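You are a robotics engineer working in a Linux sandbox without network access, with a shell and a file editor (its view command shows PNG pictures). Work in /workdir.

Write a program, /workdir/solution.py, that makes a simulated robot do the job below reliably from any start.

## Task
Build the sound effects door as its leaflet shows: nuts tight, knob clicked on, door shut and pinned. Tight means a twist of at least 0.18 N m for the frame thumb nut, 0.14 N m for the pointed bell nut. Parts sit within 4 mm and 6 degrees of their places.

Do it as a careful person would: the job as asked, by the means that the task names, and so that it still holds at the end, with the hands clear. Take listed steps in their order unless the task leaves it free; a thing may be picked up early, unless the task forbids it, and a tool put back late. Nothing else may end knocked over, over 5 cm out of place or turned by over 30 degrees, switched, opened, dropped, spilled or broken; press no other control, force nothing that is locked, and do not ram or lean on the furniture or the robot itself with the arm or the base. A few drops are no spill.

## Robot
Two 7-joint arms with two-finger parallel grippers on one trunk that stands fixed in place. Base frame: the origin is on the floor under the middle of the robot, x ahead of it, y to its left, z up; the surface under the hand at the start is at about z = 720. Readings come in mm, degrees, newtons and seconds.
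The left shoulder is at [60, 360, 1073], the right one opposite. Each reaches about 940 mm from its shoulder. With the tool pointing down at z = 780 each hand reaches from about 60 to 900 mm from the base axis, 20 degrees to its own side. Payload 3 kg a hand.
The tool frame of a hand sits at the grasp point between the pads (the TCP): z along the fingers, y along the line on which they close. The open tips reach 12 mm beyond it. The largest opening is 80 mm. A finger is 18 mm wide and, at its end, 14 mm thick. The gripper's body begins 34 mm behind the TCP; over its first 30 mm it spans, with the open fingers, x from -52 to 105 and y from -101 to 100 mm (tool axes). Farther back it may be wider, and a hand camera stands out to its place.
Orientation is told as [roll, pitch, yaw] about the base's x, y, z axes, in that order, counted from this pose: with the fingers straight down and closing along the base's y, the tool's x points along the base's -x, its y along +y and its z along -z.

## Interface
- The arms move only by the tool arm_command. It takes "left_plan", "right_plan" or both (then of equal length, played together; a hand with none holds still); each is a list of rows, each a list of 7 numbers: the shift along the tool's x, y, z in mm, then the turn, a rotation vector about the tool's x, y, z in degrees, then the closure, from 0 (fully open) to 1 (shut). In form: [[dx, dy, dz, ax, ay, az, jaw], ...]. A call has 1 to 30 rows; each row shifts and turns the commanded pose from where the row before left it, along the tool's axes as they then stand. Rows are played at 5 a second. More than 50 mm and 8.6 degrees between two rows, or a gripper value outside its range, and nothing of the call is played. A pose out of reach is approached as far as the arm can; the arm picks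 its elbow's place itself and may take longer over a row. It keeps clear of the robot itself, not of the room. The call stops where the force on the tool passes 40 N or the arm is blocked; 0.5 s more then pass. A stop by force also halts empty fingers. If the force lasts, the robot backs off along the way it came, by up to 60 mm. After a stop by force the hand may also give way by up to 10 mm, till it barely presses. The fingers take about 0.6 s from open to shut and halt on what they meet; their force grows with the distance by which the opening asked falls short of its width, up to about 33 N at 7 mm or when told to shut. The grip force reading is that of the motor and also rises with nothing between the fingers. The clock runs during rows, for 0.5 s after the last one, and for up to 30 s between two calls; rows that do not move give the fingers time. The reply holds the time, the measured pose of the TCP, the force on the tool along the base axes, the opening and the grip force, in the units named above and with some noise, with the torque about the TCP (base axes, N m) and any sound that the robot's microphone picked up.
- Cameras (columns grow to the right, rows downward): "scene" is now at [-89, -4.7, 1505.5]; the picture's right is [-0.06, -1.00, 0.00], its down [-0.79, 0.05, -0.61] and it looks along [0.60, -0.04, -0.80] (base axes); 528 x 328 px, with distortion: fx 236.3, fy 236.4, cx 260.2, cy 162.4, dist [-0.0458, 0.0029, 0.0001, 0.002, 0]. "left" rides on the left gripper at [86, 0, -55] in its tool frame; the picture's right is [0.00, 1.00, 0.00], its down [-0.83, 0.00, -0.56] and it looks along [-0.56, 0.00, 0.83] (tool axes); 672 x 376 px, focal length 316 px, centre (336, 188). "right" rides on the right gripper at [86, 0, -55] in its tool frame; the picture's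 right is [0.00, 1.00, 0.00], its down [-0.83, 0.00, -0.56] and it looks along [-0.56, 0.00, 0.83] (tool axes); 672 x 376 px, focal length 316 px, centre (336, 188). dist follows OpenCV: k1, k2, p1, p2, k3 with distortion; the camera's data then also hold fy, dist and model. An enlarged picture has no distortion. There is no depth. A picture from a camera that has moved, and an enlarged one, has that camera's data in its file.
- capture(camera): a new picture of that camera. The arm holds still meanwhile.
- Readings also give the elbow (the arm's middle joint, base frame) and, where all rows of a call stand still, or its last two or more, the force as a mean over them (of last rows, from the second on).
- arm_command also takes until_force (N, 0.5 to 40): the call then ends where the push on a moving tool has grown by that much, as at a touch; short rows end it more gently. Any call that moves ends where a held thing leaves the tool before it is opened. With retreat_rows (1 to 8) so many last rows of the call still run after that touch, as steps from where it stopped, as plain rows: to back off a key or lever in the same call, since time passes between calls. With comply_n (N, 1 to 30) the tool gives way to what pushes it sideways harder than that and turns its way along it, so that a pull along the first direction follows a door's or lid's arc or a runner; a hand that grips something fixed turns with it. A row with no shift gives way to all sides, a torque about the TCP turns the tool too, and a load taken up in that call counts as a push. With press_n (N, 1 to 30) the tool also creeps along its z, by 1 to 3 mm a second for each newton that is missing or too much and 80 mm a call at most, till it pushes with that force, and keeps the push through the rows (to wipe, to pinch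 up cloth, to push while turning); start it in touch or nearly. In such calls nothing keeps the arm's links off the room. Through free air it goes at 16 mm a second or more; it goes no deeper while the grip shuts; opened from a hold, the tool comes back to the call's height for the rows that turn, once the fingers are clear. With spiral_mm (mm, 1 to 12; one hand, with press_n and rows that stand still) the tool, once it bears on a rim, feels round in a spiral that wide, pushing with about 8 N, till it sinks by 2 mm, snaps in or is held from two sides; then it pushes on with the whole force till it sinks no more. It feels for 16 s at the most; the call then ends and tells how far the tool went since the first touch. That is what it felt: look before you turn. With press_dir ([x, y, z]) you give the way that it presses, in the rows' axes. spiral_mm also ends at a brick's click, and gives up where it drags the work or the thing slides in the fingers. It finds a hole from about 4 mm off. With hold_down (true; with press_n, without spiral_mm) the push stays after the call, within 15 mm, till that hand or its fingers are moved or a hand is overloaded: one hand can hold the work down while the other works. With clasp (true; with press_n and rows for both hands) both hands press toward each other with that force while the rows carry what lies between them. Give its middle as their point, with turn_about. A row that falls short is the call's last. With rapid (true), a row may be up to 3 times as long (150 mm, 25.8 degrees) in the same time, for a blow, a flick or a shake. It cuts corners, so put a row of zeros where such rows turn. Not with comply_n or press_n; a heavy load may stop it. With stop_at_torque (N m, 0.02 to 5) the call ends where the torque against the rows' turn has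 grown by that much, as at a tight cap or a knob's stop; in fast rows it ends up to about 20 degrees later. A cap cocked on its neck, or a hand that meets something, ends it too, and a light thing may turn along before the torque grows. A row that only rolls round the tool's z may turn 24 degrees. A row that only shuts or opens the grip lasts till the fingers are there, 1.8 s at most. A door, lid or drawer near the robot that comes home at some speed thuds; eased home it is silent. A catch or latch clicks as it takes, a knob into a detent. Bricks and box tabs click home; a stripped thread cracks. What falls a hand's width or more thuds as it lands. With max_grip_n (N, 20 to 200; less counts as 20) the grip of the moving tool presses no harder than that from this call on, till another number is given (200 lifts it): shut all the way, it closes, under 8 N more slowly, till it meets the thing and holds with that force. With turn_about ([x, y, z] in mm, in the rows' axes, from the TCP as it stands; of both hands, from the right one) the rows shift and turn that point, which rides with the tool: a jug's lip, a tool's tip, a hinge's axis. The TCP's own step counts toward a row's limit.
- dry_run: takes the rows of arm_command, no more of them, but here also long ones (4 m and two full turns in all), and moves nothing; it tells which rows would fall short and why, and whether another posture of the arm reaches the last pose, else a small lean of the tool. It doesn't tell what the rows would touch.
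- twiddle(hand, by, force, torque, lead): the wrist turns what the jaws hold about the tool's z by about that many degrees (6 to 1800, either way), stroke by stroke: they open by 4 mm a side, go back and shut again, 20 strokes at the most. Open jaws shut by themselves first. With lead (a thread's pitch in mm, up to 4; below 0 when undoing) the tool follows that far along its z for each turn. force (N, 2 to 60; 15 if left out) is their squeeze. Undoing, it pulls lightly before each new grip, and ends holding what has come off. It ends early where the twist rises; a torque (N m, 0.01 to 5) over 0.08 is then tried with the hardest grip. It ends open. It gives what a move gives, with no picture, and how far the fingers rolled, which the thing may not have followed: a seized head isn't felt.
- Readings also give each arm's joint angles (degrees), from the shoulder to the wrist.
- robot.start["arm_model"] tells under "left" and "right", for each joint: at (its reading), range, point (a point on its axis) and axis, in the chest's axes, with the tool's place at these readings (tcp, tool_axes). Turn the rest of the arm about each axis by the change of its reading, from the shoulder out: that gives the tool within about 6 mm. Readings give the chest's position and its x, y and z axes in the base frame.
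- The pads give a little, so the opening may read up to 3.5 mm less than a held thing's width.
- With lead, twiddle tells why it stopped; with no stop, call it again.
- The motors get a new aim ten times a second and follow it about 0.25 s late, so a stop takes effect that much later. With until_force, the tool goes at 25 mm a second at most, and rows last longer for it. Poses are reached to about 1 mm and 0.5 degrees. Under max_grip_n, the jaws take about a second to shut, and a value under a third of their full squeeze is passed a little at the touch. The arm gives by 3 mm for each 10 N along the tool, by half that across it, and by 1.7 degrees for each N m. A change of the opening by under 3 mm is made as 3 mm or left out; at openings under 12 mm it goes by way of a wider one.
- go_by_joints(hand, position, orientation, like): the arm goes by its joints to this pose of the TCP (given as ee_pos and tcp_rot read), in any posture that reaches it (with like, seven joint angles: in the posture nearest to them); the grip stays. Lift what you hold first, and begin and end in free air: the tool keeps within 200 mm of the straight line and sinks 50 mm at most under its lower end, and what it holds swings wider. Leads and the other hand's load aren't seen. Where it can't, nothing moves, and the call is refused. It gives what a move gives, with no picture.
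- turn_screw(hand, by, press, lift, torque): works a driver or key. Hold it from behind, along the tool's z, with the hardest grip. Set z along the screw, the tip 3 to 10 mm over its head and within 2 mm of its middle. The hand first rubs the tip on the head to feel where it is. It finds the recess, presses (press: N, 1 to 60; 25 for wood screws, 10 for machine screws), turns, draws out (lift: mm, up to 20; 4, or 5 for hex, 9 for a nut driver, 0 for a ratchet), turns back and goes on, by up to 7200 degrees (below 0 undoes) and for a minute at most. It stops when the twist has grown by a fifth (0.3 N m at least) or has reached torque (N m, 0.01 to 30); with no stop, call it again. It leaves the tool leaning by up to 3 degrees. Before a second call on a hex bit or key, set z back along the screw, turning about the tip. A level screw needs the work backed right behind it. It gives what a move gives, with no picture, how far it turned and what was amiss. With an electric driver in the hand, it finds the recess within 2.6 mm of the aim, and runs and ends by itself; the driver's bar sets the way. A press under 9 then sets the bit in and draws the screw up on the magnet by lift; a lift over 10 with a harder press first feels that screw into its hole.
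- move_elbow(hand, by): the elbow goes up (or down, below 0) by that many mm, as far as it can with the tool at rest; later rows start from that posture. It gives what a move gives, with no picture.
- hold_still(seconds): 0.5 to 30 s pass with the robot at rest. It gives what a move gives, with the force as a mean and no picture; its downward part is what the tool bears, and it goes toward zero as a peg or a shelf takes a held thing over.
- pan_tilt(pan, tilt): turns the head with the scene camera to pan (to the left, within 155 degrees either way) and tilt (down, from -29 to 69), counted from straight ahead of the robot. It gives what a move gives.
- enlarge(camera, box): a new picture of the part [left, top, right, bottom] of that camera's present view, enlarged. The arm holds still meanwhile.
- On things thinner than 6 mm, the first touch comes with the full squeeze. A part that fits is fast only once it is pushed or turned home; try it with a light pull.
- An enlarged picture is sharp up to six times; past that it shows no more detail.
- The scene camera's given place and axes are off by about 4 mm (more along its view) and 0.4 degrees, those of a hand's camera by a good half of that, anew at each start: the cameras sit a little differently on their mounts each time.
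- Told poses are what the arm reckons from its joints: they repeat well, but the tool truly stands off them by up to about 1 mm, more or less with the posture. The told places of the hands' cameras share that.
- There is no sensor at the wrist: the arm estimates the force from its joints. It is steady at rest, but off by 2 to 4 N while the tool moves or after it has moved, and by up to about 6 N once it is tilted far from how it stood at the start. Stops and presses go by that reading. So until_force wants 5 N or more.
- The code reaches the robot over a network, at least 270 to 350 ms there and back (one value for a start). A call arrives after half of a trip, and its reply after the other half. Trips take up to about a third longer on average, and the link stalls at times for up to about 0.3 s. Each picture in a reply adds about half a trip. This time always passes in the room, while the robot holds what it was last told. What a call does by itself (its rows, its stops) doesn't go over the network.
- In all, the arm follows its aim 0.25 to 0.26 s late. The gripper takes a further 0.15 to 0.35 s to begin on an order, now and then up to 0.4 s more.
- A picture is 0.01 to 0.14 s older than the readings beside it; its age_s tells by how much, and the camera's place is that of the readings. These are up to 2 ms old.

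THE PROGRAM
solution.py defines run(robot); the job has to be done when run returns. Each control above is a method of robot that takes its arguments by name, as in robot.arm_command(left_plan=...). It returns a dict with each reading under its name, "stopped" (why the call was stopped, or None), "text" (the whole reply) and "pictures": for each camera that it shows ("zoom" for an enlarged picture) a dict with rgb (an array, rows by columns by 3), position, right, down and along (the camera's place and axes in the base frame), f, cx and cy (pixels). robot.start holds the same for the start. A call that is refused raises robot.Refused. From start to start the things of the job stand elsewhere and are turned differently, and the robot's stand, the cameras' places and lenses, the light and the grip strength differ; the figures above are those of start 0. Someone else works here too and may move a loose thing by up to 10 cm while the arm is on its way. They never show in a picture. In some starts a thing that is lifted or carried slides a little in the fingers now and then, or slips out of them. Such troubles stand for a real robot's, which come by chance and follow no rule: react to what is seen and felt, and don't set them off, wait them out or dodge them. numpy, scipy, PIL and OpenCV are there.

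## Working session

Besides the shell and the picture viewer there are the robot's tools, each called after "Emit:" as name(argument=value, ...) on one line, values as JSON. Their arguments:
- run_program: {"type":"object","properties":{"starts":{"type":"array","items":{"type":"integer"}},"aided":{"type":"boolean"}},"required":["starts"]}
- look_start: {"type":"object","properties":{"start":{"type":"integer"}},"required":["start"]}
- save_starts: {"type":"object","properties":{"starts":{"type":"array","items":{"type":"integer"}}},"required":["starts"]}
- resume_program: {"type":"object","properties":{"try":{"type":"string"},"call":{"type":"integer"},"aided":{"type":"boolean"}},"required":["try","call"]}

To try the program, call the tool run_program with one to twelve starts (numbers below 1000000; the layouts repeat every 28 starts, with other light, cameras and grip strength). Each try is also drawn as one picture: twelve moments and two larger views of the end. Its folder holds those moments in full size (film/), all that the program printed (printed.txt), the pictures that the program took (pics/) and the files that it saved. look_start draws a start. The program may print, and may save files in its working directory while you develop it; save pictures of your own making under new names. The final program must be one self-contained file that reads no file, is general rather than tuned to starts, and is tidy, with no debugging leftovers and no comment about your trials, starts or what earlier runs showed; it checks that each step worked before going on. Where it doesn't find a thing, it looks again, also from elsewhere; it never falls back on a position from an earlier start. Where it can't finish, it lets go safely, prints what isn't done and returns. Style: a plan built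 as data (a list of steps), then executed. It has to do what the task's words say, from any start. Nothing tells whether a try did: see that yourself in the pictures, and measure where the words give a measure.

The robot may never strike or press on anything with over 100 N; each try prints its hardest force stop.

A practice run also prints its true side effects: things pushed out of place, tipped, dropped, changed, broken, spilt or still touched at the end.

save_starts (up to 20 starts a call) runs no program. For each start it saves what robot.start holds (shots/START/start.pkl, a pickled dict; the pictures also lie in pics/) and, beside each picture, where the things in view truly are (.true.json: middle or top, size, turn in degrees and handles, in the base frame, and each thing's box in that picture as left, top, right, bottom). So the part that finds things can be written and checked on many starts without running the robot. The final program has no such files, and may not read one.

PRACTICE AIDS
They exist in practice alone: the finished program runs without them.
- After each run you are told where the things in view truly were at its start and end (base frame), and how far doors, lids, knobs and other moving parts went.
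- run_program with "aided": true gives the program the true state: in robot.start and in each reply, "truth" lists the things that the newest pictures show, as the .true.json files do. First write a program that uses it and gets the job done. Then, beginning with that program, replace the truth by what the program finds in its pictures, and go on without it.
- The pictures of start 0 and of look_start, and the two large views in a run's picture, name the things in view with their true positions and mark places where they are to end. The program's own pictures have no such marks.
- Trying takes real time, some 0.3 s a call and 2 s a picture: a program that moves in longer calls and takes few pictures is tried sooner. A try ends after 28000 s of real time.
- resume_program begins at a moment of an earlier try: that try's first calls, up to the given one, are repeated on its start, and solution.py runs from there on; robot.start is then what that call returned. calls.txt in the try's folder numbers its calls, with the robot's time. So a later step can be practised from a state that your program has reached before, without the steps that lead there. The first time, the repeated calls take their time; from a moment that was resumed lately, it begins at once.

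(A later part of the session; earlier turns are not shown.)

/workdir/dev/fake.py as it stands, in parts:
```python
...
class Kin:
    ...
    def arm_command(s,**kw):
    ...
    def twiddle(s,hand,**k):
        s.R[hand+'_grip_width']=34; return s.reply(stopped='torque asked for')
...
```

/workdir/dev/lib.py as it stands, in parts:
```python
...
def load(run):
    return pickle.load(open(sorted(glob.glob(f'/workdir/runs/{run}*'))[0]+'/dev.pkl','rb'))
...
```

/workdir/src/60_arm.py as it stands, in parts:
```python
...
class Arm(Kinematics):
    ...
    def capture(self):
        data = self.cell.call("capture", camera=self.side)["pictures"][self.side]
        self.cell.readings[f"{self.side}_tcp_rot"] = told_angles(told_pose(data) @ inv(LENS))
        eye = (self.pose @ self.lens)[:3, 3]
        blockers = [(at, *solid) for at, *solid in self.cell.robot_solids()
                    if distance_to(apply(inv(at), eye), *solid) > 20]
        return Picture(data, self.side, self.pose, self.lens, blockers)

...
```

Emit:
run_program(starts=[152,153,154,155,156,157,158,159,160,161,162,163], aided=true)

```text
start 152: the program ran to its end; ended at 1934 s after 516 calls; force stops 0; side effects: none; picture: runs/036_start152/film.png
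truly, at the start (base frame, mm): door plinth middle [738.0, 28.0, 740.0], turned -137.0 degrees; hinge post middle [890.0, 200.0, 741.0], turned -118.0 degrees; latch post middle [506.0, -54.0, 745.0], turned -131.0 degrees; small door middle [689.0, -209.0, 806.0], turned -142.0 degrees; lintel middle [590.0, -46.0, 746.0], turned -41.0 degrees; bell dome middle [841.0, -65.0, 729.0], turned 134.0 degrees; locking pin middle [590.0, 88.0, 727.0], turned 17.0 degrees; china door knob middle [627.0, 155.0, 733.0], turned -9.0 degrees; frame thumb nut middle [747.0, 273.0, 727.0], turned -174.0 degrees; frame thumb nut middle [536.0, -169.0, 727.0], turned -57.0 degrees; pointed bell nut middle [658.0, 113.0, 731.0], turned 29.0 degrees; slotted door rest middle [697.0, -216.0, 732.0], turned -142.0 degrees
truly, at the end (base frame, mm): door plinth middle [737.0, 28.0, 740.0], turned -137.0 degrees; hinge post middle [795.0, 69.0, 842.0], turned -137.0 degrees; latch post middle [693.0, -20.0, 841.0], turned -138.0 degrees; small door middle [734.0, 30.0, 842.0], turned -138.0 degrees; lintel middle [749.0, 17.0, 951.0], turned 43.0 degrees; bell dome middle [748.0, 17.0, 957.0], turned -126.0 degrees; locking pin middle [681.0, -7.0, 859.0], turned 37.0 degrees; china door knob middle [705.0, 19.0, 821.0], turned -138.0 degrees; frame thumb nut middle [799.0, 64.0, 950.0], turned 143.0 degrees; frame thumb nut middle [697.0, -31.0, 950.0], turned -53.0 degrees; pointed bell nut middle [749.0, 17.0, 978.0], turned 66.0 degrees
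[516] The door is built, shut and pinned.

start 153: the program ran to its end; ended at 1828 s after 529 calls; force stops 0; side effects: none; picture: runs/036_start153/film.png
truly, at the start (base frame, mm): door plinth middle [605.0, 102.0, 740.0], turned -156.0 degrees; hinge post middle [698.0, 257.0, 741.0], turned -133.0 degrees; latch post middle [385.0, -38.0, 745.0], turned -137.0 degrees; small door middle [561.0, -169.0, 806.0], turned -131.0 degrees; lintel middle [464.0, -19.0, 746.0], turned -49.0 degrees; bell dome middle [851.0, 95.0, 729.0], turned -31.0 degrees; locking pin middle [808.0, 288.0, 727.0], turned 5.0 degrees; china door knob middle [684.0, -56.0, 733.0], turned -3.0 degrees; frame thumb nut middle [414.0, 120.0, 727.0], turned 23.0 degrees; frame thumb nut middle [494.0, 219.0, 727.0], turned 130.0 degrees; pointed bell nut middle [723.0, -14.0, 731.0], turned 11.0 degrees; slotted door rest middle [571.0, -175.0, 732.0], turned -131.0 degrees; door leaflet middle [880.0, -157.0, 853.0], turned -148.0 degrees; pin block middle [788.0, 46.0, 735.0], turned -135.0 degrees
truly, at the end (base frame, mm): door plinth middle [605.0, 101.0, 740.0], turned -157.0 degrees; hinge post middle [672.0, 120.0, 842.0], turned -157.0 degrees; latch post middle [547.0, 71.0, 841.0], turned -157.0 degrees; small door middle [601.0, 104.0, 842.0], turned -158.0 degrees; lintel middle [612.0, 87.0, 951.0], turned 24.0 degrees; bell dome middle [612.0, 86.0, 957.0], turned -130.0 degrees; locking pin middle [539.0, 87.0, 859.0], turned 21.0 degrees; china door knob middle [571.0, 103.0, 821.0], turned 22.0 degrees; frame thumb nut middle [675.0, 114.0, 950.0], turned 36.0 degrees; frame thumb nut middle [547.0, 59.0, 950.0], turned -156.0 degrees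; pointed bell nut middle [612.0, 87.0, 978.0], turned -146.0 degrees
[320] Trouble with the step 'lay the lintel on the posts': the right arm finds no clear way.
[529] The door is built, shut and pinned.

start 154: the program ran to its end; ended at 2094 s after 641 calls; force stops 0; side effects: none; picture: runs/036_start154/film.png
truly, at the start (base frame, mm): door plinth middle [622.0, 147.0, 740.0], turned -117.0 degrees; hinge post middle [694.0, 306.0, 741.0], turned -135.0 degrees; latch post middle [426.0, 23.0, 745.0], turned -132.0 degrees; small door middle [578.0, -117.0, 806.0], turned -147.0 degrees; lintel middle [471.0, 56.0, 746.0], turned -46.0 degrees; bell dome middle [862.0, 195.0, 729.0], turned 117.0 degrees; locking pin middle [700.0, 19.0, 727.0], turned 31.0 degrees; china door knob middle [502.0, 242.0, 733.0], turned -60.0 degrees; frame thumb nut middle [560.0, 290.0, 727.0], turned 173.0 degrees; frame thumb nut middle [827.0, 323.0, 727.0], turned -144.0 degrees; pointed bell nut middle [484.0, -114.0, 731.0], turned -103.0 degrees; slotted door rest middle [585.0, -125.0, 732.0], turned -147.0 degrees; pin block middle [788.0, 117.0, 735.0], turned -135.0 degrees
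truly, at the end (base frame, mm): door plinth middle [622.0, 146.0, 740.0], turned -117.0 degrees; hinge post middle [662.0, 204.0, 842.0], turned -117.0 degrees; latch post middle [597.0, 86.0, 842.0], turned -117.0 degrees; small door middle [619.0, 146.0, 842.0], turned -117.0 degrees; lintel middle [637.0, 139.0, 951.0], turned 64.0 degrees; bell dome middle [638.0, 139.0, 957.0], turned 4.0 degrees; locking pin middle [582.0, 93.0, 859.0], turned 38.0 degrees; china door knob middle [596.0, 126.0, 821.0], turned -117.0 degrees; frame thumb nut middle [605.0, 77.0, 950.0], turned 84.0 degrees; frame thumb nut middle [668.0, 201.0, 950.0], turned -101.0 degrees; pointed bell nut middle [637.0, 139.0, 978.0], turned -71.0 degrees
[323] Trouble with the step 'pin the door': the right arm was stopped: stopped in row 4 (right hand): the held thing left the tool; the commanded pose
[407] Trouble with the step 'lay the lintel on the posts': the left arm was stopped: stopped in row 5 (left hand): the held thing left the tool; the c
[641] The door is built, shut and pinned.

start 155: the program ran to its end; ended at 1753 s after 500 calls; force stops 0; side effects: none; picture: runs/036_start155/film.png
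truly, at the start (base frame, mm): door plinth middle [680.0, 40.0, 740.0], turned -135.0 degrees; hinge post middle [760.0, 192.0, 741.0], turned -135.0 degrees; latch post middle [481.0, -120.0, 745.0], turned -152.0 degrees; small door middle [625.0, -225.0, 806.0], turned -142.0 degrees; lintel middle [543.0, -56.0, 746.0], turned -43.0 degrees; bell dome middle [777.0, 265.0, 729.0], turned -38.0 degrees; locking pin middle [537.0, 52.0, 727.0], turned -8.0 degrees; china door knob middle [552.0, 185.0, 733.0], turned -153.0 degrees; frame thumb nut middle [494.0, 105.0, 727.0], turned 137.0 degrees; frame thumb nut middle [631.0, 229.0, 727.0], turned 142.0 degrees; pointed bell nut middle [610.0, 155.0, 731.0], turned 158.0 degrees; slotted door rest middle [633.0, -233.0, 732.0], turned -142.0 degrees; door leaflet middle [954.0, -95.0, 853.0], turned -145.0 degrees; pin block middle [824.0, 11.0, 735.0], turned -135.0 degrees
truly, at the end (base frame, mm): door plinth middle [681.0, 40.0, 740.0], turned -135.0 degrees; hinge post middle [737.0, 82.0, 842.0], turned -136.0 degrees; latch post middle [638.0, -10.0, 841.0], turned -136.0 degrees; small door middle [677.0, 41.0, 842.0], turned -136.0 degrees; lintel middle [692.0, 29.0, 951.0], turned 45.0 degrees; bell dome middle [692.0, 29.0, 957.0], turned 7.0 degrees; locking pin middle [625.0, 3.0, 859.0], turned -139.0 degrees; china door knob middle [649.0, 30.0, 821.0], turned 44.0 degrees; frame thumb nut middle [742.0, 77.0, 950.0], turned -167.0 degrees; frame thumb nut middle [642.0, -21.0, 950.0], turned -159.0 degrees; pointed bell nut middle [692.0, 29.0, 978.0], turned 140.0 degrees
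[500] The door is built, shut and pinned.

start 156: the program ran to its end; ended at 2559 s after 793 calls; force stops 0; side effects: none; picture: runs/036_start156/film.png
truly, at the start (base frame, mm): door plinth middle [631.0, 137.0, 740.0], turned 38.0 degrees; hinge post middle [745.0, 289.0, 741.0], turned -131.0 degrees; latch post middle [429.0, -8.0, 745.0], turned -152.0 degrees; small door middle [584.0, -98.0, 806.0], turned -118.0 degrees; lintel middle [491.0, 53.0, 746.0], turned -45.0 degrees; bell dome middle [718.0, 17.0, 729.0], turned -32.0 degrees; locking pin middle [711.0, 399.0, 727.0], turned 58.0 degrees; china door knob middle [879.0, 197.0, 733.0], turned 66.0 degrees; frame thumb nut middle [573.0, 230.0, 727.0], turned 34.0 degrees; frame thumb nut middle [578.0, 352.0, 727.0], turned -37.0 degrees; pointed bell nut middle [539.0, 307.0, 731.0], turned 4.0 degrees; slotted door rest middle [594.0, -102.0, 732.0], turned -118.0 degrees
truly, at the end (base frame, mm): door plinth middle [671.0, 149.0, 740.0], turned 41.0 degrees; hinge post middle [612.0, 110.0, 842.0], turned 41.0 degrees; latch post middle [717.0, 196.0, 842.0], turned 41.0 degrees; small door middle [674.0, 148.0, 842.0], turned 41.0 degrees; lintel middle [660.0, 160.0, 951.0], turned 42.0 degrees; bell dome middle [660.0, 161.0, 957.0], turned -141.0 degrees; locking pin middle [728.0, 183.0, 859.0], turned 143.0 degrees; china door knob middle [703.0, 158.0, 821.0], turned -139.0 degrees; frame thumb nut middle [608.0, 115.0, 950.0], turned 118.0 degrees; frame thumb nut middle [713.0, 207.0, 950.0], turned -29.0 degrees; pointed bell nut middle [660.0, 160.0, 978.0], turned -19.0 degrees
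[115] Trouble with the step 'stand the hinge post in its socket': the left hand has not got the hinge post.
[380] Trouble with the step 'pin the door': the left arm was stopped: stopped in row 4 (left hand): the held thing left the tool; the commanded pose i
[475] Trouble with the step 'pin the door': the pin is not where it was.
[793] The door is built, shut and pinned.

start 157: the program ran to its end; ended at 2005 s after 579 calls; force stops 0; side effects: none; picture: runs/036_start157/film.png
truly, at the start (base frame, mm): door plinth middle [641.0, 94.0, 740.0], turned -131.0 degrees; hinge post middle [713.0, 267.0, 741.0], turned -145.0 degrees; latch post middle [422.0, -37.0, 745.0], turned -133.0 degrees; small door middle [543.0, -165.0, 806.0], turned -128.0 degrees; lintel middle [438.0, 41.0, 746.0], turned 138.0 degrees; bell dome middle [854.0, 141.0, 729.0], turned -7.0 degrees; locking pin middle [686.0, -117.0, 727.0], turned 162.0 degrees; china door knob middle [588.0, 247.0, 733.0], turned 135.0 degrees; frame thumb nut middle [530.0, 179.0, 727.0], turned -153.0 degrees; frame thumb nut middle [807.0, 292.0, 727.0], turned 174.0 degrees; pointed bell nut middle [714.0, -49.0, 731.0], turned -126.0 degrees; slotted door rest middle [553.0, -171.0, 732.0], turned -128.0 degrees; door leaflet middle [907.0, -119.0, 853.0], turned -129.0 degrees; pin block middle [788.0, 46.0, 735.0], turned -135.0 degrees
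truly, at the end (base frame, mm): door plinth middle [641.0, 94.0, 740.0], turned -131.0 degrees; hinge post middle [693.0, 141.0, 842.0], turned -131.0 degrees; latch post middle [602.0, 42.0, 841.0], turned -132.0 degrees; small door middle [637.0, 95.0, 842.0], turned -132.0 degrees; lintel middle [653.0, 85.0, 951.0], turned -130.0 degrees; bell dome middle [653.0, 84.0, 957.0], turned -82.0 degrees; locking pin middle [588.0, 53.0, 859.0], turned -164.0 degrees; china door knob middle [610.0, 81.0, 821.0], turned 48.0 degrees; frame thumb nut middle [698.0, 137.0, 950.0], turned -93.0 degrees; frame thumb nut middle [607.0, 31.0, 950.0], turned -116.0 degrees; pointed bell nut middle [653.0, 85.0, 978.0], turned -51.0 degrees
[579] The door is built, shut and pinned.

start 158: the program ran to its end; ended at 1704 s after 503 calls; force stops 0; side effects: none; picture: runs/036_start158/film.png
truly, at the start (base frame, mm): door plinth middle [625.0, 142.0, 740.0], turned -123.0 degrees; hinge post middle [757.0, 246.0, 741.0], turned -139.0 degrees; latch post middle [429.0, -2.0, 745.0], turned -135.0 degrees; small door middle [559.0, -107.0, 806.0], turned -144.0 degrees; lintel middle [470.0, 53.0, 746.0], turned -49.0 degrees; bell dome middle [865.0, 364.0, 729.0], turned -57.0 degrees; locking pin middle [452.0, 160.0, 727.0], turned -20.0 degrees; china door knob middle [726.0, 362.0, 733.0], turned 86.0 degrees; frame thumb nut middle [453.0, 231.0, 727.0], turned -61.0 degrees; frame thumb nut middle [667.0, -55.0, 727.0], turned 117.0 degrees; pointed bell nut middle [617.0, 392.0, 731.0], turned -125.0 degrees; door leaflet middle [821.0, -152.0, 853.0], turned -135.0 degrees; slotted door rest middle [567.0, -115.0, 732.0], turned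 -144.0 degrees; pin block middle [788.0, 117.0, 735.0], turned -135.0 degrees
truly, at the end (base frame, mm): door plinth middle [626.0, 142.0, 740.0], turned -123.0 degrees; hinge post middle [672.0, 195.0, 842.0], turned -124.0 degrees; latch post middle [594.0, 85.0, 842.0], turned -124.0 degrees; small door middle [621.0, 142.0, 842.0], turned -124.0 degrees; lintel middle [639.0, 133.0, 951.0], turned 57.0 degrees; bell dome middle [638.0, 133.0, 957.0], turned -127.0 degrees; locking pin middle [579.0, 94.0, 859.0], turned 52.0 degrees; china door knob middle [597.0, 125.0, 821.0], turned 56.0 degrees; frame thumb nut middle [677.0, 191.0, 950.0], turned 9.0 degrees; frame thumb nut middle [601.0, 75.0, 951.0], turned 89.0 degrees; pointed bell nut middle [639.0, 133.0, 978.0], turned 174.0 degrees
[503] The door is built, shut and pinned.

start 159: the program ran to its end; ended at 2128 s after 639 calls; force stops 0; side effects: none; picture: runs/036_start159/film.png
truly, at the start (base frame, mm): door plinth middle [660.0, 119.0, 740.0], turned -130.0 degrees; hinge post middle [810.0, 209.0, 741.0], turned -138.0 degrees; latch post middle [452.0, -36.0, 745.0], turned -126.0 degrees; small door middle [590.0, -134.0, 806.0], turned -132.0 degrees; lintel middle [532.0, 26.0, 746.0], turned -48.0 degrees; bell dome middle [772.0, 37.0, 729.0], turned -127.0 degrees; locking pin middle [702.0, -11.0, 727.0], turned -71.0 degrees; china door knob middle [927.0, 265.0, 733.0], turned -109.0 degrees; frame thumb nut middle [537.0, 214.0, 727.0], turned 38.0 degrees; frame thumb nut middle [693.0, 305.0, 727.0], turned -150.0 degrees; pointed bell nut middle [737.0, -55.0, 731.0], turned 114.0 degrees; slotted door rest middle [599.0, -140.0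, 732.0], turned -132.0 degrees; pin block middle [824.0, 81.0, 735.0], turned -135.0 degrees
truly, at the end (base frame, mm): door plinth middle [660.0, 118.0, 740.0], turned -131.0 degrees; hinge post middle [713.0, 166.0, 842.0], turned -131.0 degrees; latch post middle [622.0, 66.0, 842.0], turned -131.0 degrees; small door middle [656.0, 119.0, 842.0], turned -131.0 degrees; lintel middle [673.0, 109.0, 952.0], turned 50.0 degrees; bell dome middle [672.0, 108.0, 957.0], turned 33.0 degrees; locking pin middle [608.0, 77.0, 860.0], turned -138.0 degrees; china door knob middle [630.0, 105.0, 821.0], turned 49.0 degrees; frame thumb nut middle [718.0, 161.0, 951.0], turned 99.0 degrees; frame thumb nut middle [628.0, 56.0, 951.0], turned -1.0 degrees; pointed bell nut middle [673.0, 109.0, 978.0], turned 1.0 degrees
[74] Trouble with the step 'click the knob on': the left hand has not got the knob.
[387] Trouble with the step 'pin the door': the pin is not home.
[639] The door is built, shut and pinned.

start 160: the program ran to its end; ended at 1751 s after 507 calls; force stops 0; side effects: none; picture: runs/036_start160/film.png
truly, at the start (base frame, mm): door plinth middle [633.0, -2.0, 740.0], turned -132.0 degrees; hinge post middle [779.0, 99.0, 741.0], turned -125.0 degrees; latch post middle [457.0, -150.0, 745.0], turned -134.0 degrees; small door middle [610.0, -263.0, 806.0], turned -149.0 degrees; lintel middle [520.0, -123.0, 746.0], turned -46.0 degrees; bell dome middle [824.0, 244.0, 729.0], turned 8.0 degrees; china door knob middle [641.0, 201.0, 733.0], turned -90.0 degrees; frame thumb nut middle [327.0, -40.0, 727.0], turned 93.0 degrees; frame thumb nut middle [544.0, 97.0, 727.0], turned 169.0 degrees; pointed bell nut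 middle [417.0, 10.0, 731.0], turned 51.0 degrees; slotted door rest middle [616.0, -272.0, 732.0], turned -149.0 degrees; door leaflet middle [951.0, -154.0, 853.0], turned -139.0 degrees; pin block middle [788.0, -25.0, 735.0], turned -135.0 degrees; yellow jumper plug middle [962.0, 184.0, 727.0], turned -135.0 degrees
truly, at the end (base frame, mm): door plinth middle [633.0, -2.0, 740.0], turned -132.0 degrees; hinge post middle [687.0, 43.0, 842.0], turned -132.0 degrees; latch post middle [594.0, -54.0, 842.0], turned -132.0 degrees; small door middle [629.0, -1.0, 842.0], turned -133.0 degrees; lintel middle [645.0, -12.0, 951.0], turned -131.0 degrees; bell dome middle [644.0, -13.0, 957.0], turned 57.0 degrees; china door knob middle [602.0, -15.0, 821.0], turned -133.0 degrees; frame thumb nut middle [599.0, -65.0, 950.0], turned 81.0 degrees; frame thumb nut middle [692.0, 39.0, 950.0], turned -133.0 degrees; pointed bell nut middle [645.0, -12.0, 978.0], turned 66.0 degrees
  [219] REFUSED go_by_joints: it found no way there; nothing moved
[507] The door is built, shut and pinned.

start 161: the program ran to its end; ended at 2230 s after 694 calls; force stops 0; side effects: none; picture: runs/036_start161/film.png
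truly, at the start (base frame, mm): door plinth middle [639.0, 163.0, 740.0], turned 123.0 degrees; hinge post middle [728.0, 369.0, 741.0], turned -132.0 degrees; latch post middle [403.0, 73.0, 745.0], turned -131.0 degrees; small door middle [554.0, -34.0, 806.0], turned -116.0 degrees; lintel middle [492.0, 124.0, 746.0], turned -49.0 degrees; bell dome middle [746.0, 249.0, 729.0], turned -151.0 degrees; locking pin middle [587.0, 351.0, 727.0], turned -147.0 degrees; china door knob middle [478.0, 317.0, 733.0], turned -92.0 degrees; frame thumb nut middle [567.0, 411.0, 727.0], turned 21.0 degrees; frame thumb nut middle [722.0, 510.0, 727.0], turned 176.0 degrees; pointed bell nut middle [630.0, 400.0, 731.0], turned -138.0 degrees; slotted door rest middle [565.0, -37.0, 732.0], turned -116.0 degrees
truly, at the end (base frame, mm): door plinth middle [639.0, 163.0, 740.0], turned 124.0 degrees; hinge post middle [670.0, 100.0, 842.0], turned 124.0 degrees; latch post middle [598.0, 215.0, 841.0], turned 123.0 degrees; small door middle [641.0, 167.0, 842.0], turned 123.0 degrees; lintel middle [626.0, 154.0, 951.0], turned -56.0 degrees; bell dome middle [626.0, 155.0, 957.0], turned -118.0 degrees; locking pin middle [613.0, 225.0, 859.0], turned -60.0 degrees; frame thumb nut middle [664.0, 96.0, 950.0], turned -56.0 degrees; frame thumb nut middle [587.0, 212.0, 950.0], turned 111.0 degrees; pointed bell nut middle [626.0, 154.0, 978.0], turned 40.0 degrees
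[121] Trouble with the step 'stand the latch post in its socket': the left arm was stopped: stopped in row 4 (left hand): the held thing left the tool
[377] Trouble with the step 'tighten a thumb nut on the hinge post': the first nut is not where it was.
[541] Trouble with the step 'tighten the bell nut': the left arm was stopped: stopped in row 5 (left hand): the held thing left the tool; the commande
[620] Trouble with the step 'tighten the bell nut': the left arm was stopped: stopped in row 4 (left hand): the held thing left the tool; the commande
[694] The door is built, shut and pinned.

start 162: the program ran to its end; ended at 1815 s after 530 calls; force stops 0; side effects: none; picture: runs/036_start162/film.png
truly, at the start (base frame, mm): door plinth middle [633.0, 104.0, 740.0], turned -128.0 degrees; hinge post middle [750.0, 260.0, 741.0], turned -151.0 degrees; latch post middle [420.0, -27.0, 745.0], turned -133.0 degrees; small door middle [575.0, -186.0, 806.0], turned -134.0 degrees; lintel middle [506.0, -11.0, 746.0], turned -36.0 degrees; bell dome middle [899.0, 161.0, 729.0], turned -172.0 degrees; locking pin middle [753.0, -18.0, 727.0], turned 117.0 degrees; china door knob middle [438.0, 126.0, 733.0], turned -113.0 degrees; frame thumb nut middle [572.0, 214.0, 727.0], turned 130.0 degrees; frame thumb nut middle [386.0, -74.0, 727.0], turned -32.0 degrees; pointed bell nut middle [700.0, -82.0, 731.0], turned 59.0 degrees; slotted door rest middle [583.0, -192.0, 732.0], turned -134.0 degrees
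truly, at the end (base frame, mm): door plinth middle [633.0, 104.0, 740.0], turned -128.0 degrees; hinge post middle [683.0, 153.0, 842.0], turned -128.0 degrees; latch post middle [598.0, 49.0, 841.0], turned -128.0 degrees; small door middle [629.0, 104.0, 842.0], turned -128.0 degrees; lintel middle [645.0, 94.0, 951.0], turned 53.0 degrees; bell dome middle [646.0, 93.0, 957.0], turned 165.0 degrees; locking pin middle [583.0, 59.0, 859.0], turned 3.0 degrees; china door knob middle [603.0, 89.0, 821.0], turned -128.0 degrees; frame thumb nut middle [603.0, 38.0, 950.0], turned -168.0 degrees; frame thumb nut middle [688.0, 149.0, 950.0], turned 63.0 degrees; pointed bell nut middle [645.0, 94.0, 978.0], turned 133.0 degrees
[530] The door is built, shut and pinned.

start 163: the program ran to its end; ended at 2513 s after 589 calls; force stops 0; side effects: none; picture: runs/036_start163/film.png
truly, at the start (base frame, mm): door plinth middle [634.0, 101.0, 740.0], turned -128.0 degrees; hinge post middle [784.0, 169.0, 741.0], turned -137.0 degrees; latch post middle [383.0, -42.0, 745.0], turned -118.0 degrees; small door middle [580.0, -137.0, 806.0], turned -143.0 degrees; lintel middle [487.0, -14.0, 746.0], turned -44.0 degrees; bell dome middle [892.0, 169.0, 729.0], turned 52.0 degrees; locking pin middle [670.0, -84.0, 727.0], turned -133.0 degrees; china door knob middle [606.0, 236.0, 733.0], turned -128.0 degrees; frame thumb nut middle [496.0, 173.0, 727.0], turned -136.0 degrees; frame thumb nut middle [445.0, 153.0, 727.0], turned -148.0 degrees; pointed bell nut middle [742.0, 28.0, 731.0], turned -104.0 degrees; slotted door rest middle [588.0, -144.0, 732.0], turned -143.0 degrees; door leaflet middle [830.0, -173.0, 853.0], turned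 -143.0 degrees; pin block middle [788.0, 46.0, 735.0], turned -135.0 degrees
truly, at the end (base frame, mm): door plinth middle [634.0, 100.0, 740.0], turned -128.0 degrees; hinge post middle [685.0, 149.0, 842.0], turned -128.0 degrees; latch post middle [598.0, 46.0, 842.0], turned -128.0 degrees; small door middle [630.0, 101.0, 842.0], turned -129.0 degrees; lintel middle [648.0, 90.0, 951.0], turned 52.0 degrees; bell dome middle [648.0, 90.0, 957.0], turned 142.0 degrees; locking pin middle [583.0, 57.0, 859.0], turned 49.0 degrees; china door knob middle [604.0, 86.0, 821.0], turned -130.0 degrees; frame thumb nut middle [603.0, 35.0, 950.0], turned -64.0 degrees; frame thumb nut middle [690.0, 145.0, 950.0], turned -115.0 degrees; pointed bell nut middle [648.0, 90.0, 978.0], turned 174.0 degrees
[548] Trouble with the step 'tighten the bell nut': the bell nut does not get tight.
[589] The door is built, shut and pinned.
```

```bash
cd /workdir; awk '/== fit bell nut/,0' runs/036_start163/log.txt | cut -c1-200; echo; awk '/== fit pin/,/== fit lintel/' runs/036_start159/log.txt | cut -c1-200; echo;  awk '/lenses/,/== fit latch/' runs/036_start156/log.txt | cut -c1-170 | grep -v "scene .*nut\|\* " | head -30; echo; awk '/== fit lintel/,/== fit first/' runs/036_start153/log.txt | cut -c1-170
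```

```text
== fit bell nut call 499 t=1541 cpu=307 mem=239
  fetch bell nut l0 0.7
  [503] m60 l2 bell nut 0.91 
  [509] m61 l2 bell nut* 0.91 
  [515] m62 l4 bell nut* 0.88 
  [522] m63 l4 bell nut* 0.88 [0.0 -0.0 -0.2 -0.7 -1.3 0.0] 
  [524] arm_command left F=[0.6, 0.7, 0.0] z=987.3 w=20.9 stopped=stopped in row 7 (left hand): the force on the tool changed by as much as was asked; the commanded pose now li
  height 6.1
  [528] twiddle left F=[1.0, 0.0, -0.4] z=987.7 w=33.0 stopped= fingers rolled: 540.0 strokes: 4
  [530] twiddle left F=[1.4, 0.0, -0.4] z=986.7 w=33.0 stopped= fingers rolled: 540.0 strokes: 4
  [532] twiddle left F=[0.1, 0.3, -0.3] z=984.2 w=33.0 stopped= fingers rolled: 540.0 strokes: 4
  [534] twiddle left F=[-0.2, 0.7, 0.5] z=983.2 w=33.0 stopped= fingers rolled: 540.0 strokes: 4
  [536] twiddle left F=[-0.2, -0.6, -0.6] z=983.6 w=34.1 stopped= fingers rolled: 540.0 strokes: 4
  [538] twiddle left F=[0.5, -0.1, 0.9] z=982.9 w=33.0 stopped= fingers rolled: 540.0 strokes: 4
  [540] twiddle left F=[1.0, -0.6, -0.8] z=983.2 w=33.0 stopped= fingers rolled: 540.0 strokes: 4
  [542] twiddle left F=[-0.7, -0.7, -0.6] z=982.3 w=33.0 stopped= fingers rolled: 540.0 strokes: 4
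  [544] twiddle left F=[0.3, -0.8, -1.8] z=983.6 w=33.0 stopped= fingers rolled: 499.0 strokes: 7
  [546] twiddle left F=[0.6, 0.3, -0.2] z=982.6 w=33.2 stopped= fingers rolled: 540.0 strokes: 4
[548] Trouble with the step 'tighten the bell nut': the bell nut does not get tight.
== recover 548 call 548 t=2054 cpu=320 mem=239
  [560] m64 s1 plinth 0.98 
  [560] f33 scene pin block 0.17/0.14 [808.7 -79.9 735.1] [788.0, 46.0, 735.0] yaw -135.0 tilt 0
  [564] m65 l2 bell nut 0.90 [-0.8 -0.9 -0.6 0.5 1.0 -0.0] 
  [566] twiddle left F=[-1.2, -0.3, -0.3] z=982.9 w=34.1 stopped= fingers rolled: 540.0 strokes: 4
  [568] twiddle left F=[0.0, -0.2, 0.6] z=983.2 w=33.2 stopped= fingers rolled: 540.0 strokes: 4
  [570] twiddle left F=[-0.4, 0.2, 1.1] z=983.6 w=33.2 stopped= fingers rolled: 540.0 strokes: 4
  [572] twiddle left F=[1.1, -0.1, -0.7] z=983.1 w=33.2 stopped= fingers rolled: 540.0 strokes: 4
  [574] twiddle left F=[0.3, -1.1, -0.4] z=983.8 w=34.1 stopped= fingers rolled: 540.0 strokes: 4
  [576] twiddle left F=[0.6, 0.2, -0.7] z=982.7 w=33.0 stopped= fingers rolled: 540.0 strokes: 4
  [578] twiddle left F=[0.0, 0.6, -0.3] z=983.1 w=33.0 stopped= fingers rolled: 540.0 strokes: 4
  [580] twiddle left F=[0.0, -1.3, 0.8] z=983.7 w=33.0 stopped= fingers rolled: 540.0 strokes: 4
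  [582] twiddle left F=[0.0, -1.5, -1.4] z=982.8 w=33.0 stopped=the twist at the wrist rose to the torque asked for fingers rolled: 235.0 strokes: 7
  [588] m66 l2 bell nut 0.98 [-1.0 -0.2 -0.4 0.6 0.7 -0.2] 
  seat error [0.0 -0.0 0.1 0.1 -0.0 120.0] [648.0, 90.0, 978.0] yaw 174.0 tilt 0
[589] The door is built, shut and pinned.
== end call 589 t=2513 cpu=329 mem=256

== fit pin call 325 t=830 cpu=293 mem=246
  fetch pin r90>l40 2.4
  [330] m40 r2 pin 0.93 [0.2 -0.9 1.0 -0.4 0.1 0.0] 
  [336] m41 r2 pin* 0.97 
  [343] m42 r2 pin* 0.90 
  [348] m43 l2 pin* 0.91 [-1.4 -0.0 1.3 0.3 0.1 -0.0] 
  [357] m44 l2 pin* 0.94 [-0.1 0.2 0.0 -0.1 2.8 0.1] 
  [367] m45 l4 pin* 0.96 [0.9 -0.2 -0.5 -0.2 -2.5 -0.3] 
  [377] m46 l6 pin* 0.92 
  height 19.7
  [387] m47 l4 pin 0.76 [1.3 -1.5 -0.5 -1.7 -5.3 0.7] 
[387] Trouble with the step 'pin the door': the pin is not home.
== recover 387 call 387 t=982 cpu=317 mem=246
  [400] m48 s1 plinth 0.98 [1.7 1.3 -0.4 0.2 -0.0 -0.1] 
  [400] f47 scene pin block 0.30/0.27 [823.3 -56.4 734.8] [824.0, 81.0, 735.0] yaw -135.0 tilt 0
  fetch pin r40 1.1
  [407] m49 r2 pin 0.96 [-0.6 0.3 0.1 -0.3 0.2 -3.7] 
  [413] m50 r2 pin* 0.98 [0.4 -0.0 1.2 -0.8 4.5 -0.7] 
  [419] m51 r4 pin* 0.96 
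  [428] m52 r6 pin* 0.87 
  height 19.7
  [438] m53 r4 pin 0.99 
  seat error [-0.8 -0.2 -0.2 -0.2 0.3 -90.0] [608.0, 76.0, 858.0] yaw -135.0 tilt 1
== fit lintel call 439 t=1091 cpu=343 mem=249

lenses [0.8 -0.5 -0.6 -0.1 -0.2 -0.0] [0.9 -0.2 -5.4 0.2 -0.0 0.1] [-4.3 -1.4 -3.4 -0.1 0.4 -0.4] clutter 2361
  fetch knob l25 0.5
  [73] m1 l2 knob 1.00 
  [87] arm_command left F=[-1.1, -0.1, -0.5] z=743.9 w=25.2 stopped=stopped in row 8 (left hand): the force on the tool changed by as much as was asked; the commanded pos
  [91] m4 l2 knob 1.00 
  fetch pin l90 0.7
  [95] m5 l2 pin 0.98 
  [106] arm_command left F=[-0.3, 0.7, 0.7] z=734.0 w=4.8 stopped=stopped in row 8 (left hand): the force on the tool changed by as much as was asked; the commanded pose 
  [110] m8 l2 pin 0.97 [0.1 3.7 1.0 1.1 -0.0 0.0] 
== fit hinge post call 110 t=291 cpu=224 mem=240
  fetch hinge post l90@75>r45@153 1.3
  [113] m9 l1 hinge post 0.95 
  [114] arm_command left F=[0.1, 0.2, 0.1] z=772.6 w=36.8 stopped=stopped in row 13 (left hand): the force on the tool changed by as much as was asked; the commanded pose
[115] Trouble with the step 'stand the hinge post in its socket': the left hand has not got the hinge post.
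== recover 115 call 115 t=319 cpu=227 mem=240
  [126] m10 s1 plinth 0.21 UNSEEN
  [136] f32 scene plinth 0.97/0.80 [671.7 148.5 741.1] [671.0, 149.0, 740.0] yaw 41.0 tilt 0
  [139] f33 left plinth 0.95/0.76 [671.4 148.5 741.1] [671.0, 149.0, 740.0] yaw 41.0 tilt 0
  fetch hinge post l90@-17>r45@153 1.4
  [153] m11 l1 hinge post 0.96 
  [188] arm_command right F=[-1.1, 0.2, 7.2] z=914.3 w=28.0 stopped=
  height 0.6
  [194] m18 r4 hinge post 0.91 [0.0 1.0 0.6 -0.0 0.2 -0.2] 
  seat error [-0.2 -0.0 0.0 -0.1 0.1 -0.1] [612.0, 109.0, 842.0] yaw 41.0 tilt 0
== fit latch post call 195 t=497 cpu=291 mem=247

== fit lintel call 299 t=749 cpu=189 mem=241
  fetch lintel l20 0.6
  [303] m34 l1 lintel 1.00 
  [308] m35 l1 lintel* 0.98 
  [313] m36 l2 lintel* 0.95 | knob 0.00 [0.0 0.7 -1.2 -0.0 -0.2 0.2] 
[320] Trouble with the step 'lay the lintel on the posts': the right arm finds no clear way.
== recover 320 call 320 t=798 cpu=204 mem=241
  [322] m37 l1 lintel* 0.96 
  [336] m38 s1 plinth 0.91 
  fetch lintel l20 0.3
  [340] m39 l2 lintel* 0.95 | knob 0.00 | pin 0.00 [-0.3 -0.5 -1.2 -0.3 -0.2 0.5] 
  [353] m40 l8 lintel* 0.94 
  [355] arm_command left F=[0.2, -1.1, 5.4] z=942.6 w=27.7 stopped=
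  height 0.2
  [362] m41 l5 lintel 0.97 [-0.2 0.5 1.2 0.0 0.1 -0.0] 
  seat error [-0.3 0.3 0.4 0.0 0.1 0.1] [611.0, 87.0, 952.0] yaw 24.0 tilt 0
== fit first nut call 364 t=931 cpu=270 mem=242
```

```bash
cd /workdir && cat dev/tw.py; cat > /tmp/t.py <<'E'
import pickle,glob,re
for d in sorted(glob.glob('/workdir/runs/03[456]*/dev.pkl')):
    D=pickle.load(open(d,'rb')); out=[]; last=None; gf=[]
    for n,c,kw,r in D['log']:
        if c=='twiddle':
            if last is None or n-last>4: out.append([f"{kw['torque']:.2f}:"])
            last=n; m=re.search(r'rolled: (\S+)\s+strokes: (\d+)',r['text']); out[-1].append(f"{float(m[1]):.0f}/{m[2]}"+('!' if r.get('stopped') else ''))
        elif r.get('left_grip_force',0)>30 or r.get('right_grip_force',0)>30: gf.append(max(r['left_grip_force'],r['right_grip_force']))
    def short(o):
        s=' '.join(o); s=re.sub(r'((540/[45]) ?)+',lambda m:f"{m[0].count('540')}x ",s); return s
    print(d.split('/')[-2][4:],'F%.0f'%sorted(gf)[len(gf)//2],' | '.join(map(short,out)))
D=pickle.load(open('/workdir/runs/036_start163/dev.pkl','rb'))
for n,c,kw,r in D['log']:
    if n in(542,544,582): print(n,r['text'][:1500] if n==544 else (r['left_ft_torque'],r['left_grip_force']))
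E
python3 /tmp/t.py
```

```text
import pickle,glob,sys
for p in sorted(glob.glob('/workdir/runs/03[0-9]*/dev.pkl')):
    if len(sys.argv)>1 and sys.argv[1] not in p: continue
    d=pickle.load(open(p,'rb')); prev=None; out=[]; cur=''
    for n,c,kw,r in d['log']:
        if c=='twiddle':
            h=kw['hand']; z0=prev[h+'_ee_pos'][2]
            if not cur: cur=f"{h[0]}{z0:.0f} F{prev[h+'_ft_force'][2]:+.1f}:"
            cur+=f" {r[h+'_ee_pos'][2]-z0:+.1f}/{r.get('fingers rolled') or 0:.0f}"
        elif cur: out.append(cur); cur=''
        if 'left_ee_pos' in r: prev=r
    print(p.split('/')[3][4:],' | '.join(out))
start117 F34 0.25: 4x 12/2! | 0.25: 4x 17/2! | 0.20: 4x 241/4!Traceback (most recent call last):
  File "/tmp/t.py", line 11, in <module>
    print(d.split('/')[-2][4:],'F%.0f'%sorted(gf)[len(gf)//2],' | '.join(map(short,out)))
                                       ~~~~~~~~~~^^^^^^^^^^^^
IndexError: list index out of range
```

```bash
cd /workdir && sed -i "s/sorted(gf)\[len(gf)\/\/2\]/(sorted(gf)[len(gf)\/\/2] if gf else 0)/; s/>30/>20/g" /tmp/t.py && python3 /tmp/t.py
```

```text
start117 F34 0.25: 4x 12/2! | 0.25: 4x 17/2! | 0.20: 4x 241/4!
start121 F26 0.25: 4x 53/2! | 0.25: 4x 22/2!
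start123 F34 0.25: 3x 506/6! | 0.25: 4x 2/2! | 0.20: 4x 204/5!
start57 F39 
start68 F25 0.25: 3x 507/5!
start70 F40 0.25: 4x 12/2! | 0.25: 3x 500/6! | 0.20: 4x 450/7 114/5!
start73 F45 0.25: 4x 21/2! | 0.25: 3x 502/6! | 0.20: 4x 124/5!
start74 F36 0.25: 3x 507/6! | 0.25: 3x 503/6! | 0.20: 4x 540/6 264/5!
start76 F30 0.25: 4x 11/2! | 0.25: 4x 2/2! | 0.20: 4x 540/6 380/8 385/8!
start78 F39 0.25: 10x  | 0.25: 10x  | 0.25: 10x  | 0.25: 10x  | 0.25: 10x  | 0.25: 10x  | 0.25: 10x 
start79 F32 0.25: 4x 12/2! | 0.25: 4x 2/2! | 0.20: 4x 445/10!
start80 F30 0.25: 4x 63/2! | 0.25: 12/2! | 0.25: 10x  | 0.25: 10x  | 0.25: 10x  | 0.25: 10x  | 0.25: 10x  | 0.25: 10x  | 0.25: 10x  | 0.25: 10x 
start140 F27 0.25: 4x 11/2! | 0.25: 4x 17/2! | 0.20: 4x 540/6 1x 540/6 540/6 164/4!
start141 F26 0.25: 4x 60/2! | 0.25: 3x 507/7! | 0.20: 4x 164/5!
start142 F44 0.25: 4x 22/2! | 0.25: 4x 2/2! | 0.20: 4x 46/2!
start143 F39 0.25: 4x 12/2! | 0.25: 3x 501/6! | 0.20: 4x 294/8!
start144 F38 0.25: 4x 2/2! | 0.25: 4x 21/2! | 0.20: 4x 296/6!
start145 F30 0.25: 4x 11/2! | 0.25: 4x 2/2! | 0.20: 4x 429/9 311/5!
start146 F44 0.25: 4x 12/2! | 0.25: 4x 2/2! | 0.20: 7x 334/7!
start147 F41 0.25: 4x 63/2! | 0.25: 4x 2/2! | 0.20: 4x 540/6 499/9 116/4!
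start148 F39 0.25: 4x 12/2! | 0.25: 4x 2/2! | 0.20: 4x 164/6!
start149 F37 0.25: 4x 2/2! | 0.25: 4x 22/2! | 0.20: 4x 2/2!
start150 F42 0.25: 4x 12/2! | 0.25: 4x 17/2! | 0.20: 4x 2/2!
start151 F43 0.25: 3x 511/6! | 0.25: 4x 2/2! | 0.20: 4x 87/4!
start152 F35 0.25: 3x 507/5! | 0.25: 4x 11/2! | 0.20: 4x 273/7!
start153 F28 0.25: 4x 11/2! | 0.25: 3x 502/7! | 0.20: 4x 354/6!
start154 F27 0.25: 4x 11/2! | 0.25: 4x 1/2! | 0.20: 4x 394/7!
start155 F44 0.25: 4x 11/2! | 0.25: 4x 11/2! | 0.20: 4x 254/6!
start156 F26 0.25: 4x 12/2! | 0.25: 3x 498/7! | 0.20: 4x 540/7 433/8!
start157 F34 0.25: 4x 22/2! | 0.25: 4x 11/2! | 0.20: 4x 540/8 384/8!
start158 F41 0.25: 3x 507/6! | 0.25: 3x 502/6! | 0.20: 4x 69/3!
start159 F34 0.25: 4x 11/2! | 0.25: 3x 502/6! | 0.20: 4x 382/8 164/5!
start160 F41 0.25: 4x 55/2! | 0.25: 3x 501/6! | 0.20: 4x 125/5!
start161 F40 0.25: 4x 55/2! | 0.25: 4x 2/2! | 0.20: 4x 2/2!
start162 F25 0.25: 4x 11/2! | 0.25: 4x 24/2! | 0.20: 4x 204/5!
start163 F27 0.25: 4x 11/2! | 0.25: 3x 508/6! | 0.20: 8x 499/7 1x  | 0.20: 8x 235/7!
542 ([0.09, -0.02, 0.0], 0.2)
544 clock: 2010.2
left_ee_pos: [647.6, 89.8, 983.6]
left_tcp_rot: [0.0, 0.4, 2.5]
left_ft_force: [0.3, -0.8, -1.8]
left_mean force: [0.22, -0.73, -1.72]
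left_ft_torque: [0.07, 0.17, -0.13]
left_grip_width: 33.0
left_grip_force: 0.2
left_joint angles: [18.6, 22.1, 6.8, 101.7, -2.8, 56.7, 29.0]
left_elbow: [242.1, 289.1, 1335.0]
right_ee_pos: [330.1, -519.7, 1099.5]
right_tcp_rot: [0.1, 0.0, -0.2]
right_ft_force: [-0.2, -0.7, 0.3]
right_mean force: [-0.09, -0.49, 0.42]
right_ft_torque: [0.01, -0.04, -0.03]
right_grip_width: 22.7
right_grip_force: 0.0
right_joint angles: [-20.6, -45.2, -8.6, 153.9, -6.3, 71.1, -24.5]
right_elbow: [-99.9, -312.9, 1353.9]
chest position: [0.1, -0.1, 1072.9]
chest axes: [[1.0, 0.0, 0.0], [0.0, 1.0, 0.0], [0.0, 0.0, 1.0]]
head pan, tilt: [-3.3, 48.1]
fingers rolled: 499.0
strokes: 7
582 ([0.16, 0.02, 0.03], 0.0)
```

```bash
cd /workdir && cat > /tmp/t.py <<'E'
import pickle
D=pickle.load(open('/workdir/runs/036_start163/dev.pkl','rb'))
for n,c,kw,r in D['log']:
    if n in(586,587,588,561,562,563,564): print(n,c,[t for t in r.get('truth') or [] if 'bell' in t['name']])
    if 523<=n<=536: print(n,c,{k:v for k,v in kw.items() if 'plan' not in k},r['left_ee_pos'],r['left_tcp_rot'],r['left_ft_torque'],r['left_grip_width'])
E
python3 /tmp/t.py | cut -c1-700; sed -n '524,536p' runs/036_start163/calls.txt | cut -c1-150; cat runs/036_start163/printed.txt | tail -5
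cp solution.py /tmp/solution_dev.py
cat > solution.py <<'E'
import numpy as np
def run(robot):
    def yaw(tag):
        r=robot.capture(camera='left')
        print(tag,[(t['name'][:9],t['yaw'],t['centre'][2]) for t in r['truth'] if 'bell' in t['name']],'tool',r['left_tcp_rot'],r['left_ee_pos'],'T',r['left_ft_torque'])
    def cmd(rows,**k): return robot.arm_command(left_plan=rows,**k)
    def stroke(deg,step):
        o=1-33/80
        r0=cmd([[0,0,0,0,0,0,o]]*3); r=cmd([[0,0,0,0,0,0,1]]*4); out=[f"open {r0['left_ft_torque'][2]} shut w{r['left_grip_width']} F{r['left_grip_force']} {r['left_ft_torque'][2]}:"]
        for i in range(int(deg/step)):
            r=cmd([[0,0,0,0,0,step,1]]); out.append(f"{r['left_ft_torque'][2]:.2f}")
        r=cmd([[0,0,0,0,0,0,o]]*3); out.append(f"open {r['left_ft_torque'][2]}")
        cmd([[0,0,0,0,0,-deg/5,o]]*5)
        print(*out)
    yaw('begin')
    for by in (400,90,90,90):
        r=robot.twiddle(hand='left',by=by,lead=1.0,torque=0.196); print('twiddle',by,r['stopped'],r.get('fingers rolled'),r.get('strokes')); yaw('  ')
    for k in range(4):
        stroke(40,4); yaw('  ')
    for f in (30,60):
        r=robot.twiddle(hand='left',by=180,lead=1.0,torque=0.196,force=f); print('twiddle force',f,r['stopped'],r.get('fingers rolled'),r.get('strokes')); yaw('  ')
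E
```

```text
523 arm_command {'until_force': 12} [646.8, 90.7, 995.9] [-0.5, 0.9, -38.0] [0.03, 0.03, 0.08] 20.9
524 arm_command {'until_force': 6} [647.2, 90.3, 987.3] [-0.5, 0.9, -38.0] [-0.05, 0.1, 0.02] 20.9
525 arm_command {} [647.2, 90.3, 987.2] [-0.5, 0.9, -38.5] [-0.07, 0.02, 0.02] 30.8
526 arm_command {} [647.3, 90.2, 987.1] [-0.5, 0.9, -38.5] [0.1, 0.2, -0.02] 30.8
527 arm_command {'until_force': 12} [647.4, 90.3, 988.3] [0.0, 0.2, -38.5] [0.04, 0.24, -0.01] 30.8
528 twiddle {'hand': 'left', 'by': 540.0, 'lead': 1.0, 'torque': 0.196} [646.9, 90.4, 987.7] [-0.3, -0.4, 141.4] [-0.02, 0.21, -0.02] 33.0
529 arm_command {'until_force': 12} [647.8, 90.6, 987.7] [-0.3, -0.4, 141.5] [-0.18, 0.21, -0.02] 33.0
530 twiddle {'hand': 'left', 'by': 540.0, 'lead': 1.0, 'torque': 0.196} [647.6, 89.9, 986.7] [-0.4, 0.2, 141.3] [-0.04, 0.19, -0.09] 33.0
531 arm_command {'until_force': 12} [647.7, 89.9, 985.5] [-0.1, -0.2, 141.2] [-0.02, 0.02, -0.1] 33.0
532 twiddle {'hand': 'left', 'by': 540.0, 'lead': 1.0, 'torque': 0.196} [647.5, 90.0, 984.2] [-0.4, -0.3, 141.3] [-0.01, 0.16, -0.06] 33.0
533 arm_command {'until_force': 12} [647.5, 90.0, 984.2] [-0.4, -0.3, 141.3] [-0.01, 0.16, -0.05] 33.0
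534 twiddle {'hand': 'left', 'by': 540.0, 'lead': 1.0, 'torque': 0.196} [647.6, 90.0, 983.2] [-0.7, -0.1, 140.7] [-0.14, 0.07, -0.09] 33.0
535 arm_command {'until_force': 12} [647.6, 89.7, 983.4] [0.1, -0.2, 140.7] [-0.12, 0.13, -0.13] 33.0
536 twiddle {'hand': 'left', 'by': 540.0, 'lead': 1.0, 'torque': 0.196} [647.5, 90.2, 983.6] [0.0, 0.0, 140.6] [-0.08, 0.09, 0.03] 34.1
561 arm_command [{'name': 'bell dome', 'centre': [647.0, 90.0, 957.0], 'size': [50.0, 50.0, 18.0], 'yaw': 142.0, 'tilt': 0, 'foot_top_z': [948.0, 967.0]}, {'name': 'pointed bell nut', 'centre': [647.0, 90.0, 978.0], 'size': [22.0, 22.0, 23.0], 'yaw': 177.0, 'tilt': 0, 'foot_top_z': [966.0, 990.0]}]
562 go_by_joints [{'name': 'bell dome', 'centre': [647.0, 90.0, 957.0], 'size': [50.0, 50.0, 18.0], 'yaw': 142.0, 'tilt': 0, 'foot_top_z': [948.0, 967.0]}, {'name': 'pointed bell nut', 'centre': [647.0, 90.0, 978.0], 'size': [22.0, 22.0, 23.0], 'yaw': 177.0, 'tilt': 0, 'foot_top_z': [966.0, 990.0]}]
563 capture [{'name': 'bell dome', 'centre': [647.0, 90.0, 957.0], 'size': [50.0, 50.0, 18.0], 'yaw': 142.0, 'tilt': 0, 'foot_top_z': [948.0, 967.0]}, {'name': 'pointed bell nut', 'centre': [647.0, 90.0, 978.0], 'size': [22.0, 22.0, 23.0], 'yaw': 177.0, 'tilt': 0, 'foot_top_z': [966.0, 990.0]}]
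564 enlarge [{'name': 'bell dome', 'centre': [647.0, 90.0, 957.0], 'size': [50.0, 50.0, 18.0], 'yaw': 142.0, 'tilt': 0, 'foot_top_z': [948.0, 967.0]}, {'name': 'pointed bell nut', 'centre': [647.0, 90.0, 978.0], 'size': [22.0, 22.0, 23.0], 'yaw': 177.0, 'tilt': 0, 'foot_top_z': [966.0, 990.0]}]
586 arm_command [{'name': 'bell dome', 'centre': [648.0, 90.0, 957.0], 'size': [50.0, 50.0, 18.0], 'yaw': 142.0, 'tilt': 0, 'foot_top_z': [948.0, 966.0]}, {'name': 'pointed bell nut', 'centre': [648.0, 90.0, 978.0], 'size': [22.0, 22.0, 23.0], 'yaw': 174.0, 'tilt': 0, 'foot_top_z': [966.0, 989.0]}]
587 capture [{'name': 'bell dome', 'centre': [648.0, 90.0, 957.0], 'size': [50.0, 50.0, 18.0], 'yaw': 142.0, 'tilt': 0, 'foot_top_z': [948.0, 966.0]}, {'name': 'pointed bell nut', 'centre': [648.0, 90.0, 978.0], 'size': [22.0, 22.0, 23.0], 'yaw': 174.0, 'tilt': 0, 'foot_top_z': [966.0, 989.0]}]
588 enlarge [{'name': 'bell dome', 'centre': [648.0, 90.0, 957.0], 'size': [50.0, 50.0, 18.0], 'yaw': 142.0, 'tilt': 0, 'foot_top_z': [948.0, 966.0]}, {'name': 'pointed bell nut', 'centre': [648.0, 90.0, 978.0], 'size': [22.0, 22.0, 23.0], 'yaw': 174.0, 'tilt': 0, 'foot_top_z': [966.0, 989.0]}]
524 1596.8 s arm_command
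525 1598.2 s arm_command
526 1604.4 s arm_command
527 1605.4 s arm_command
528 1636.0 s twiddle
529 1637.1 s arm_command
530 1676.0 s twiddle
531 1677.1 s arm_command
532 1716.1 s twiddle
533 1717.2 s arm_command
534 1756.8 s twiddle
535 1757.8 s arm_command
536 1802.8 s twiddle
[548] Trouble with the step 'tighten the bell nut': the bell nut does not get tight.
[589] The door is built, shut and pinned.
```

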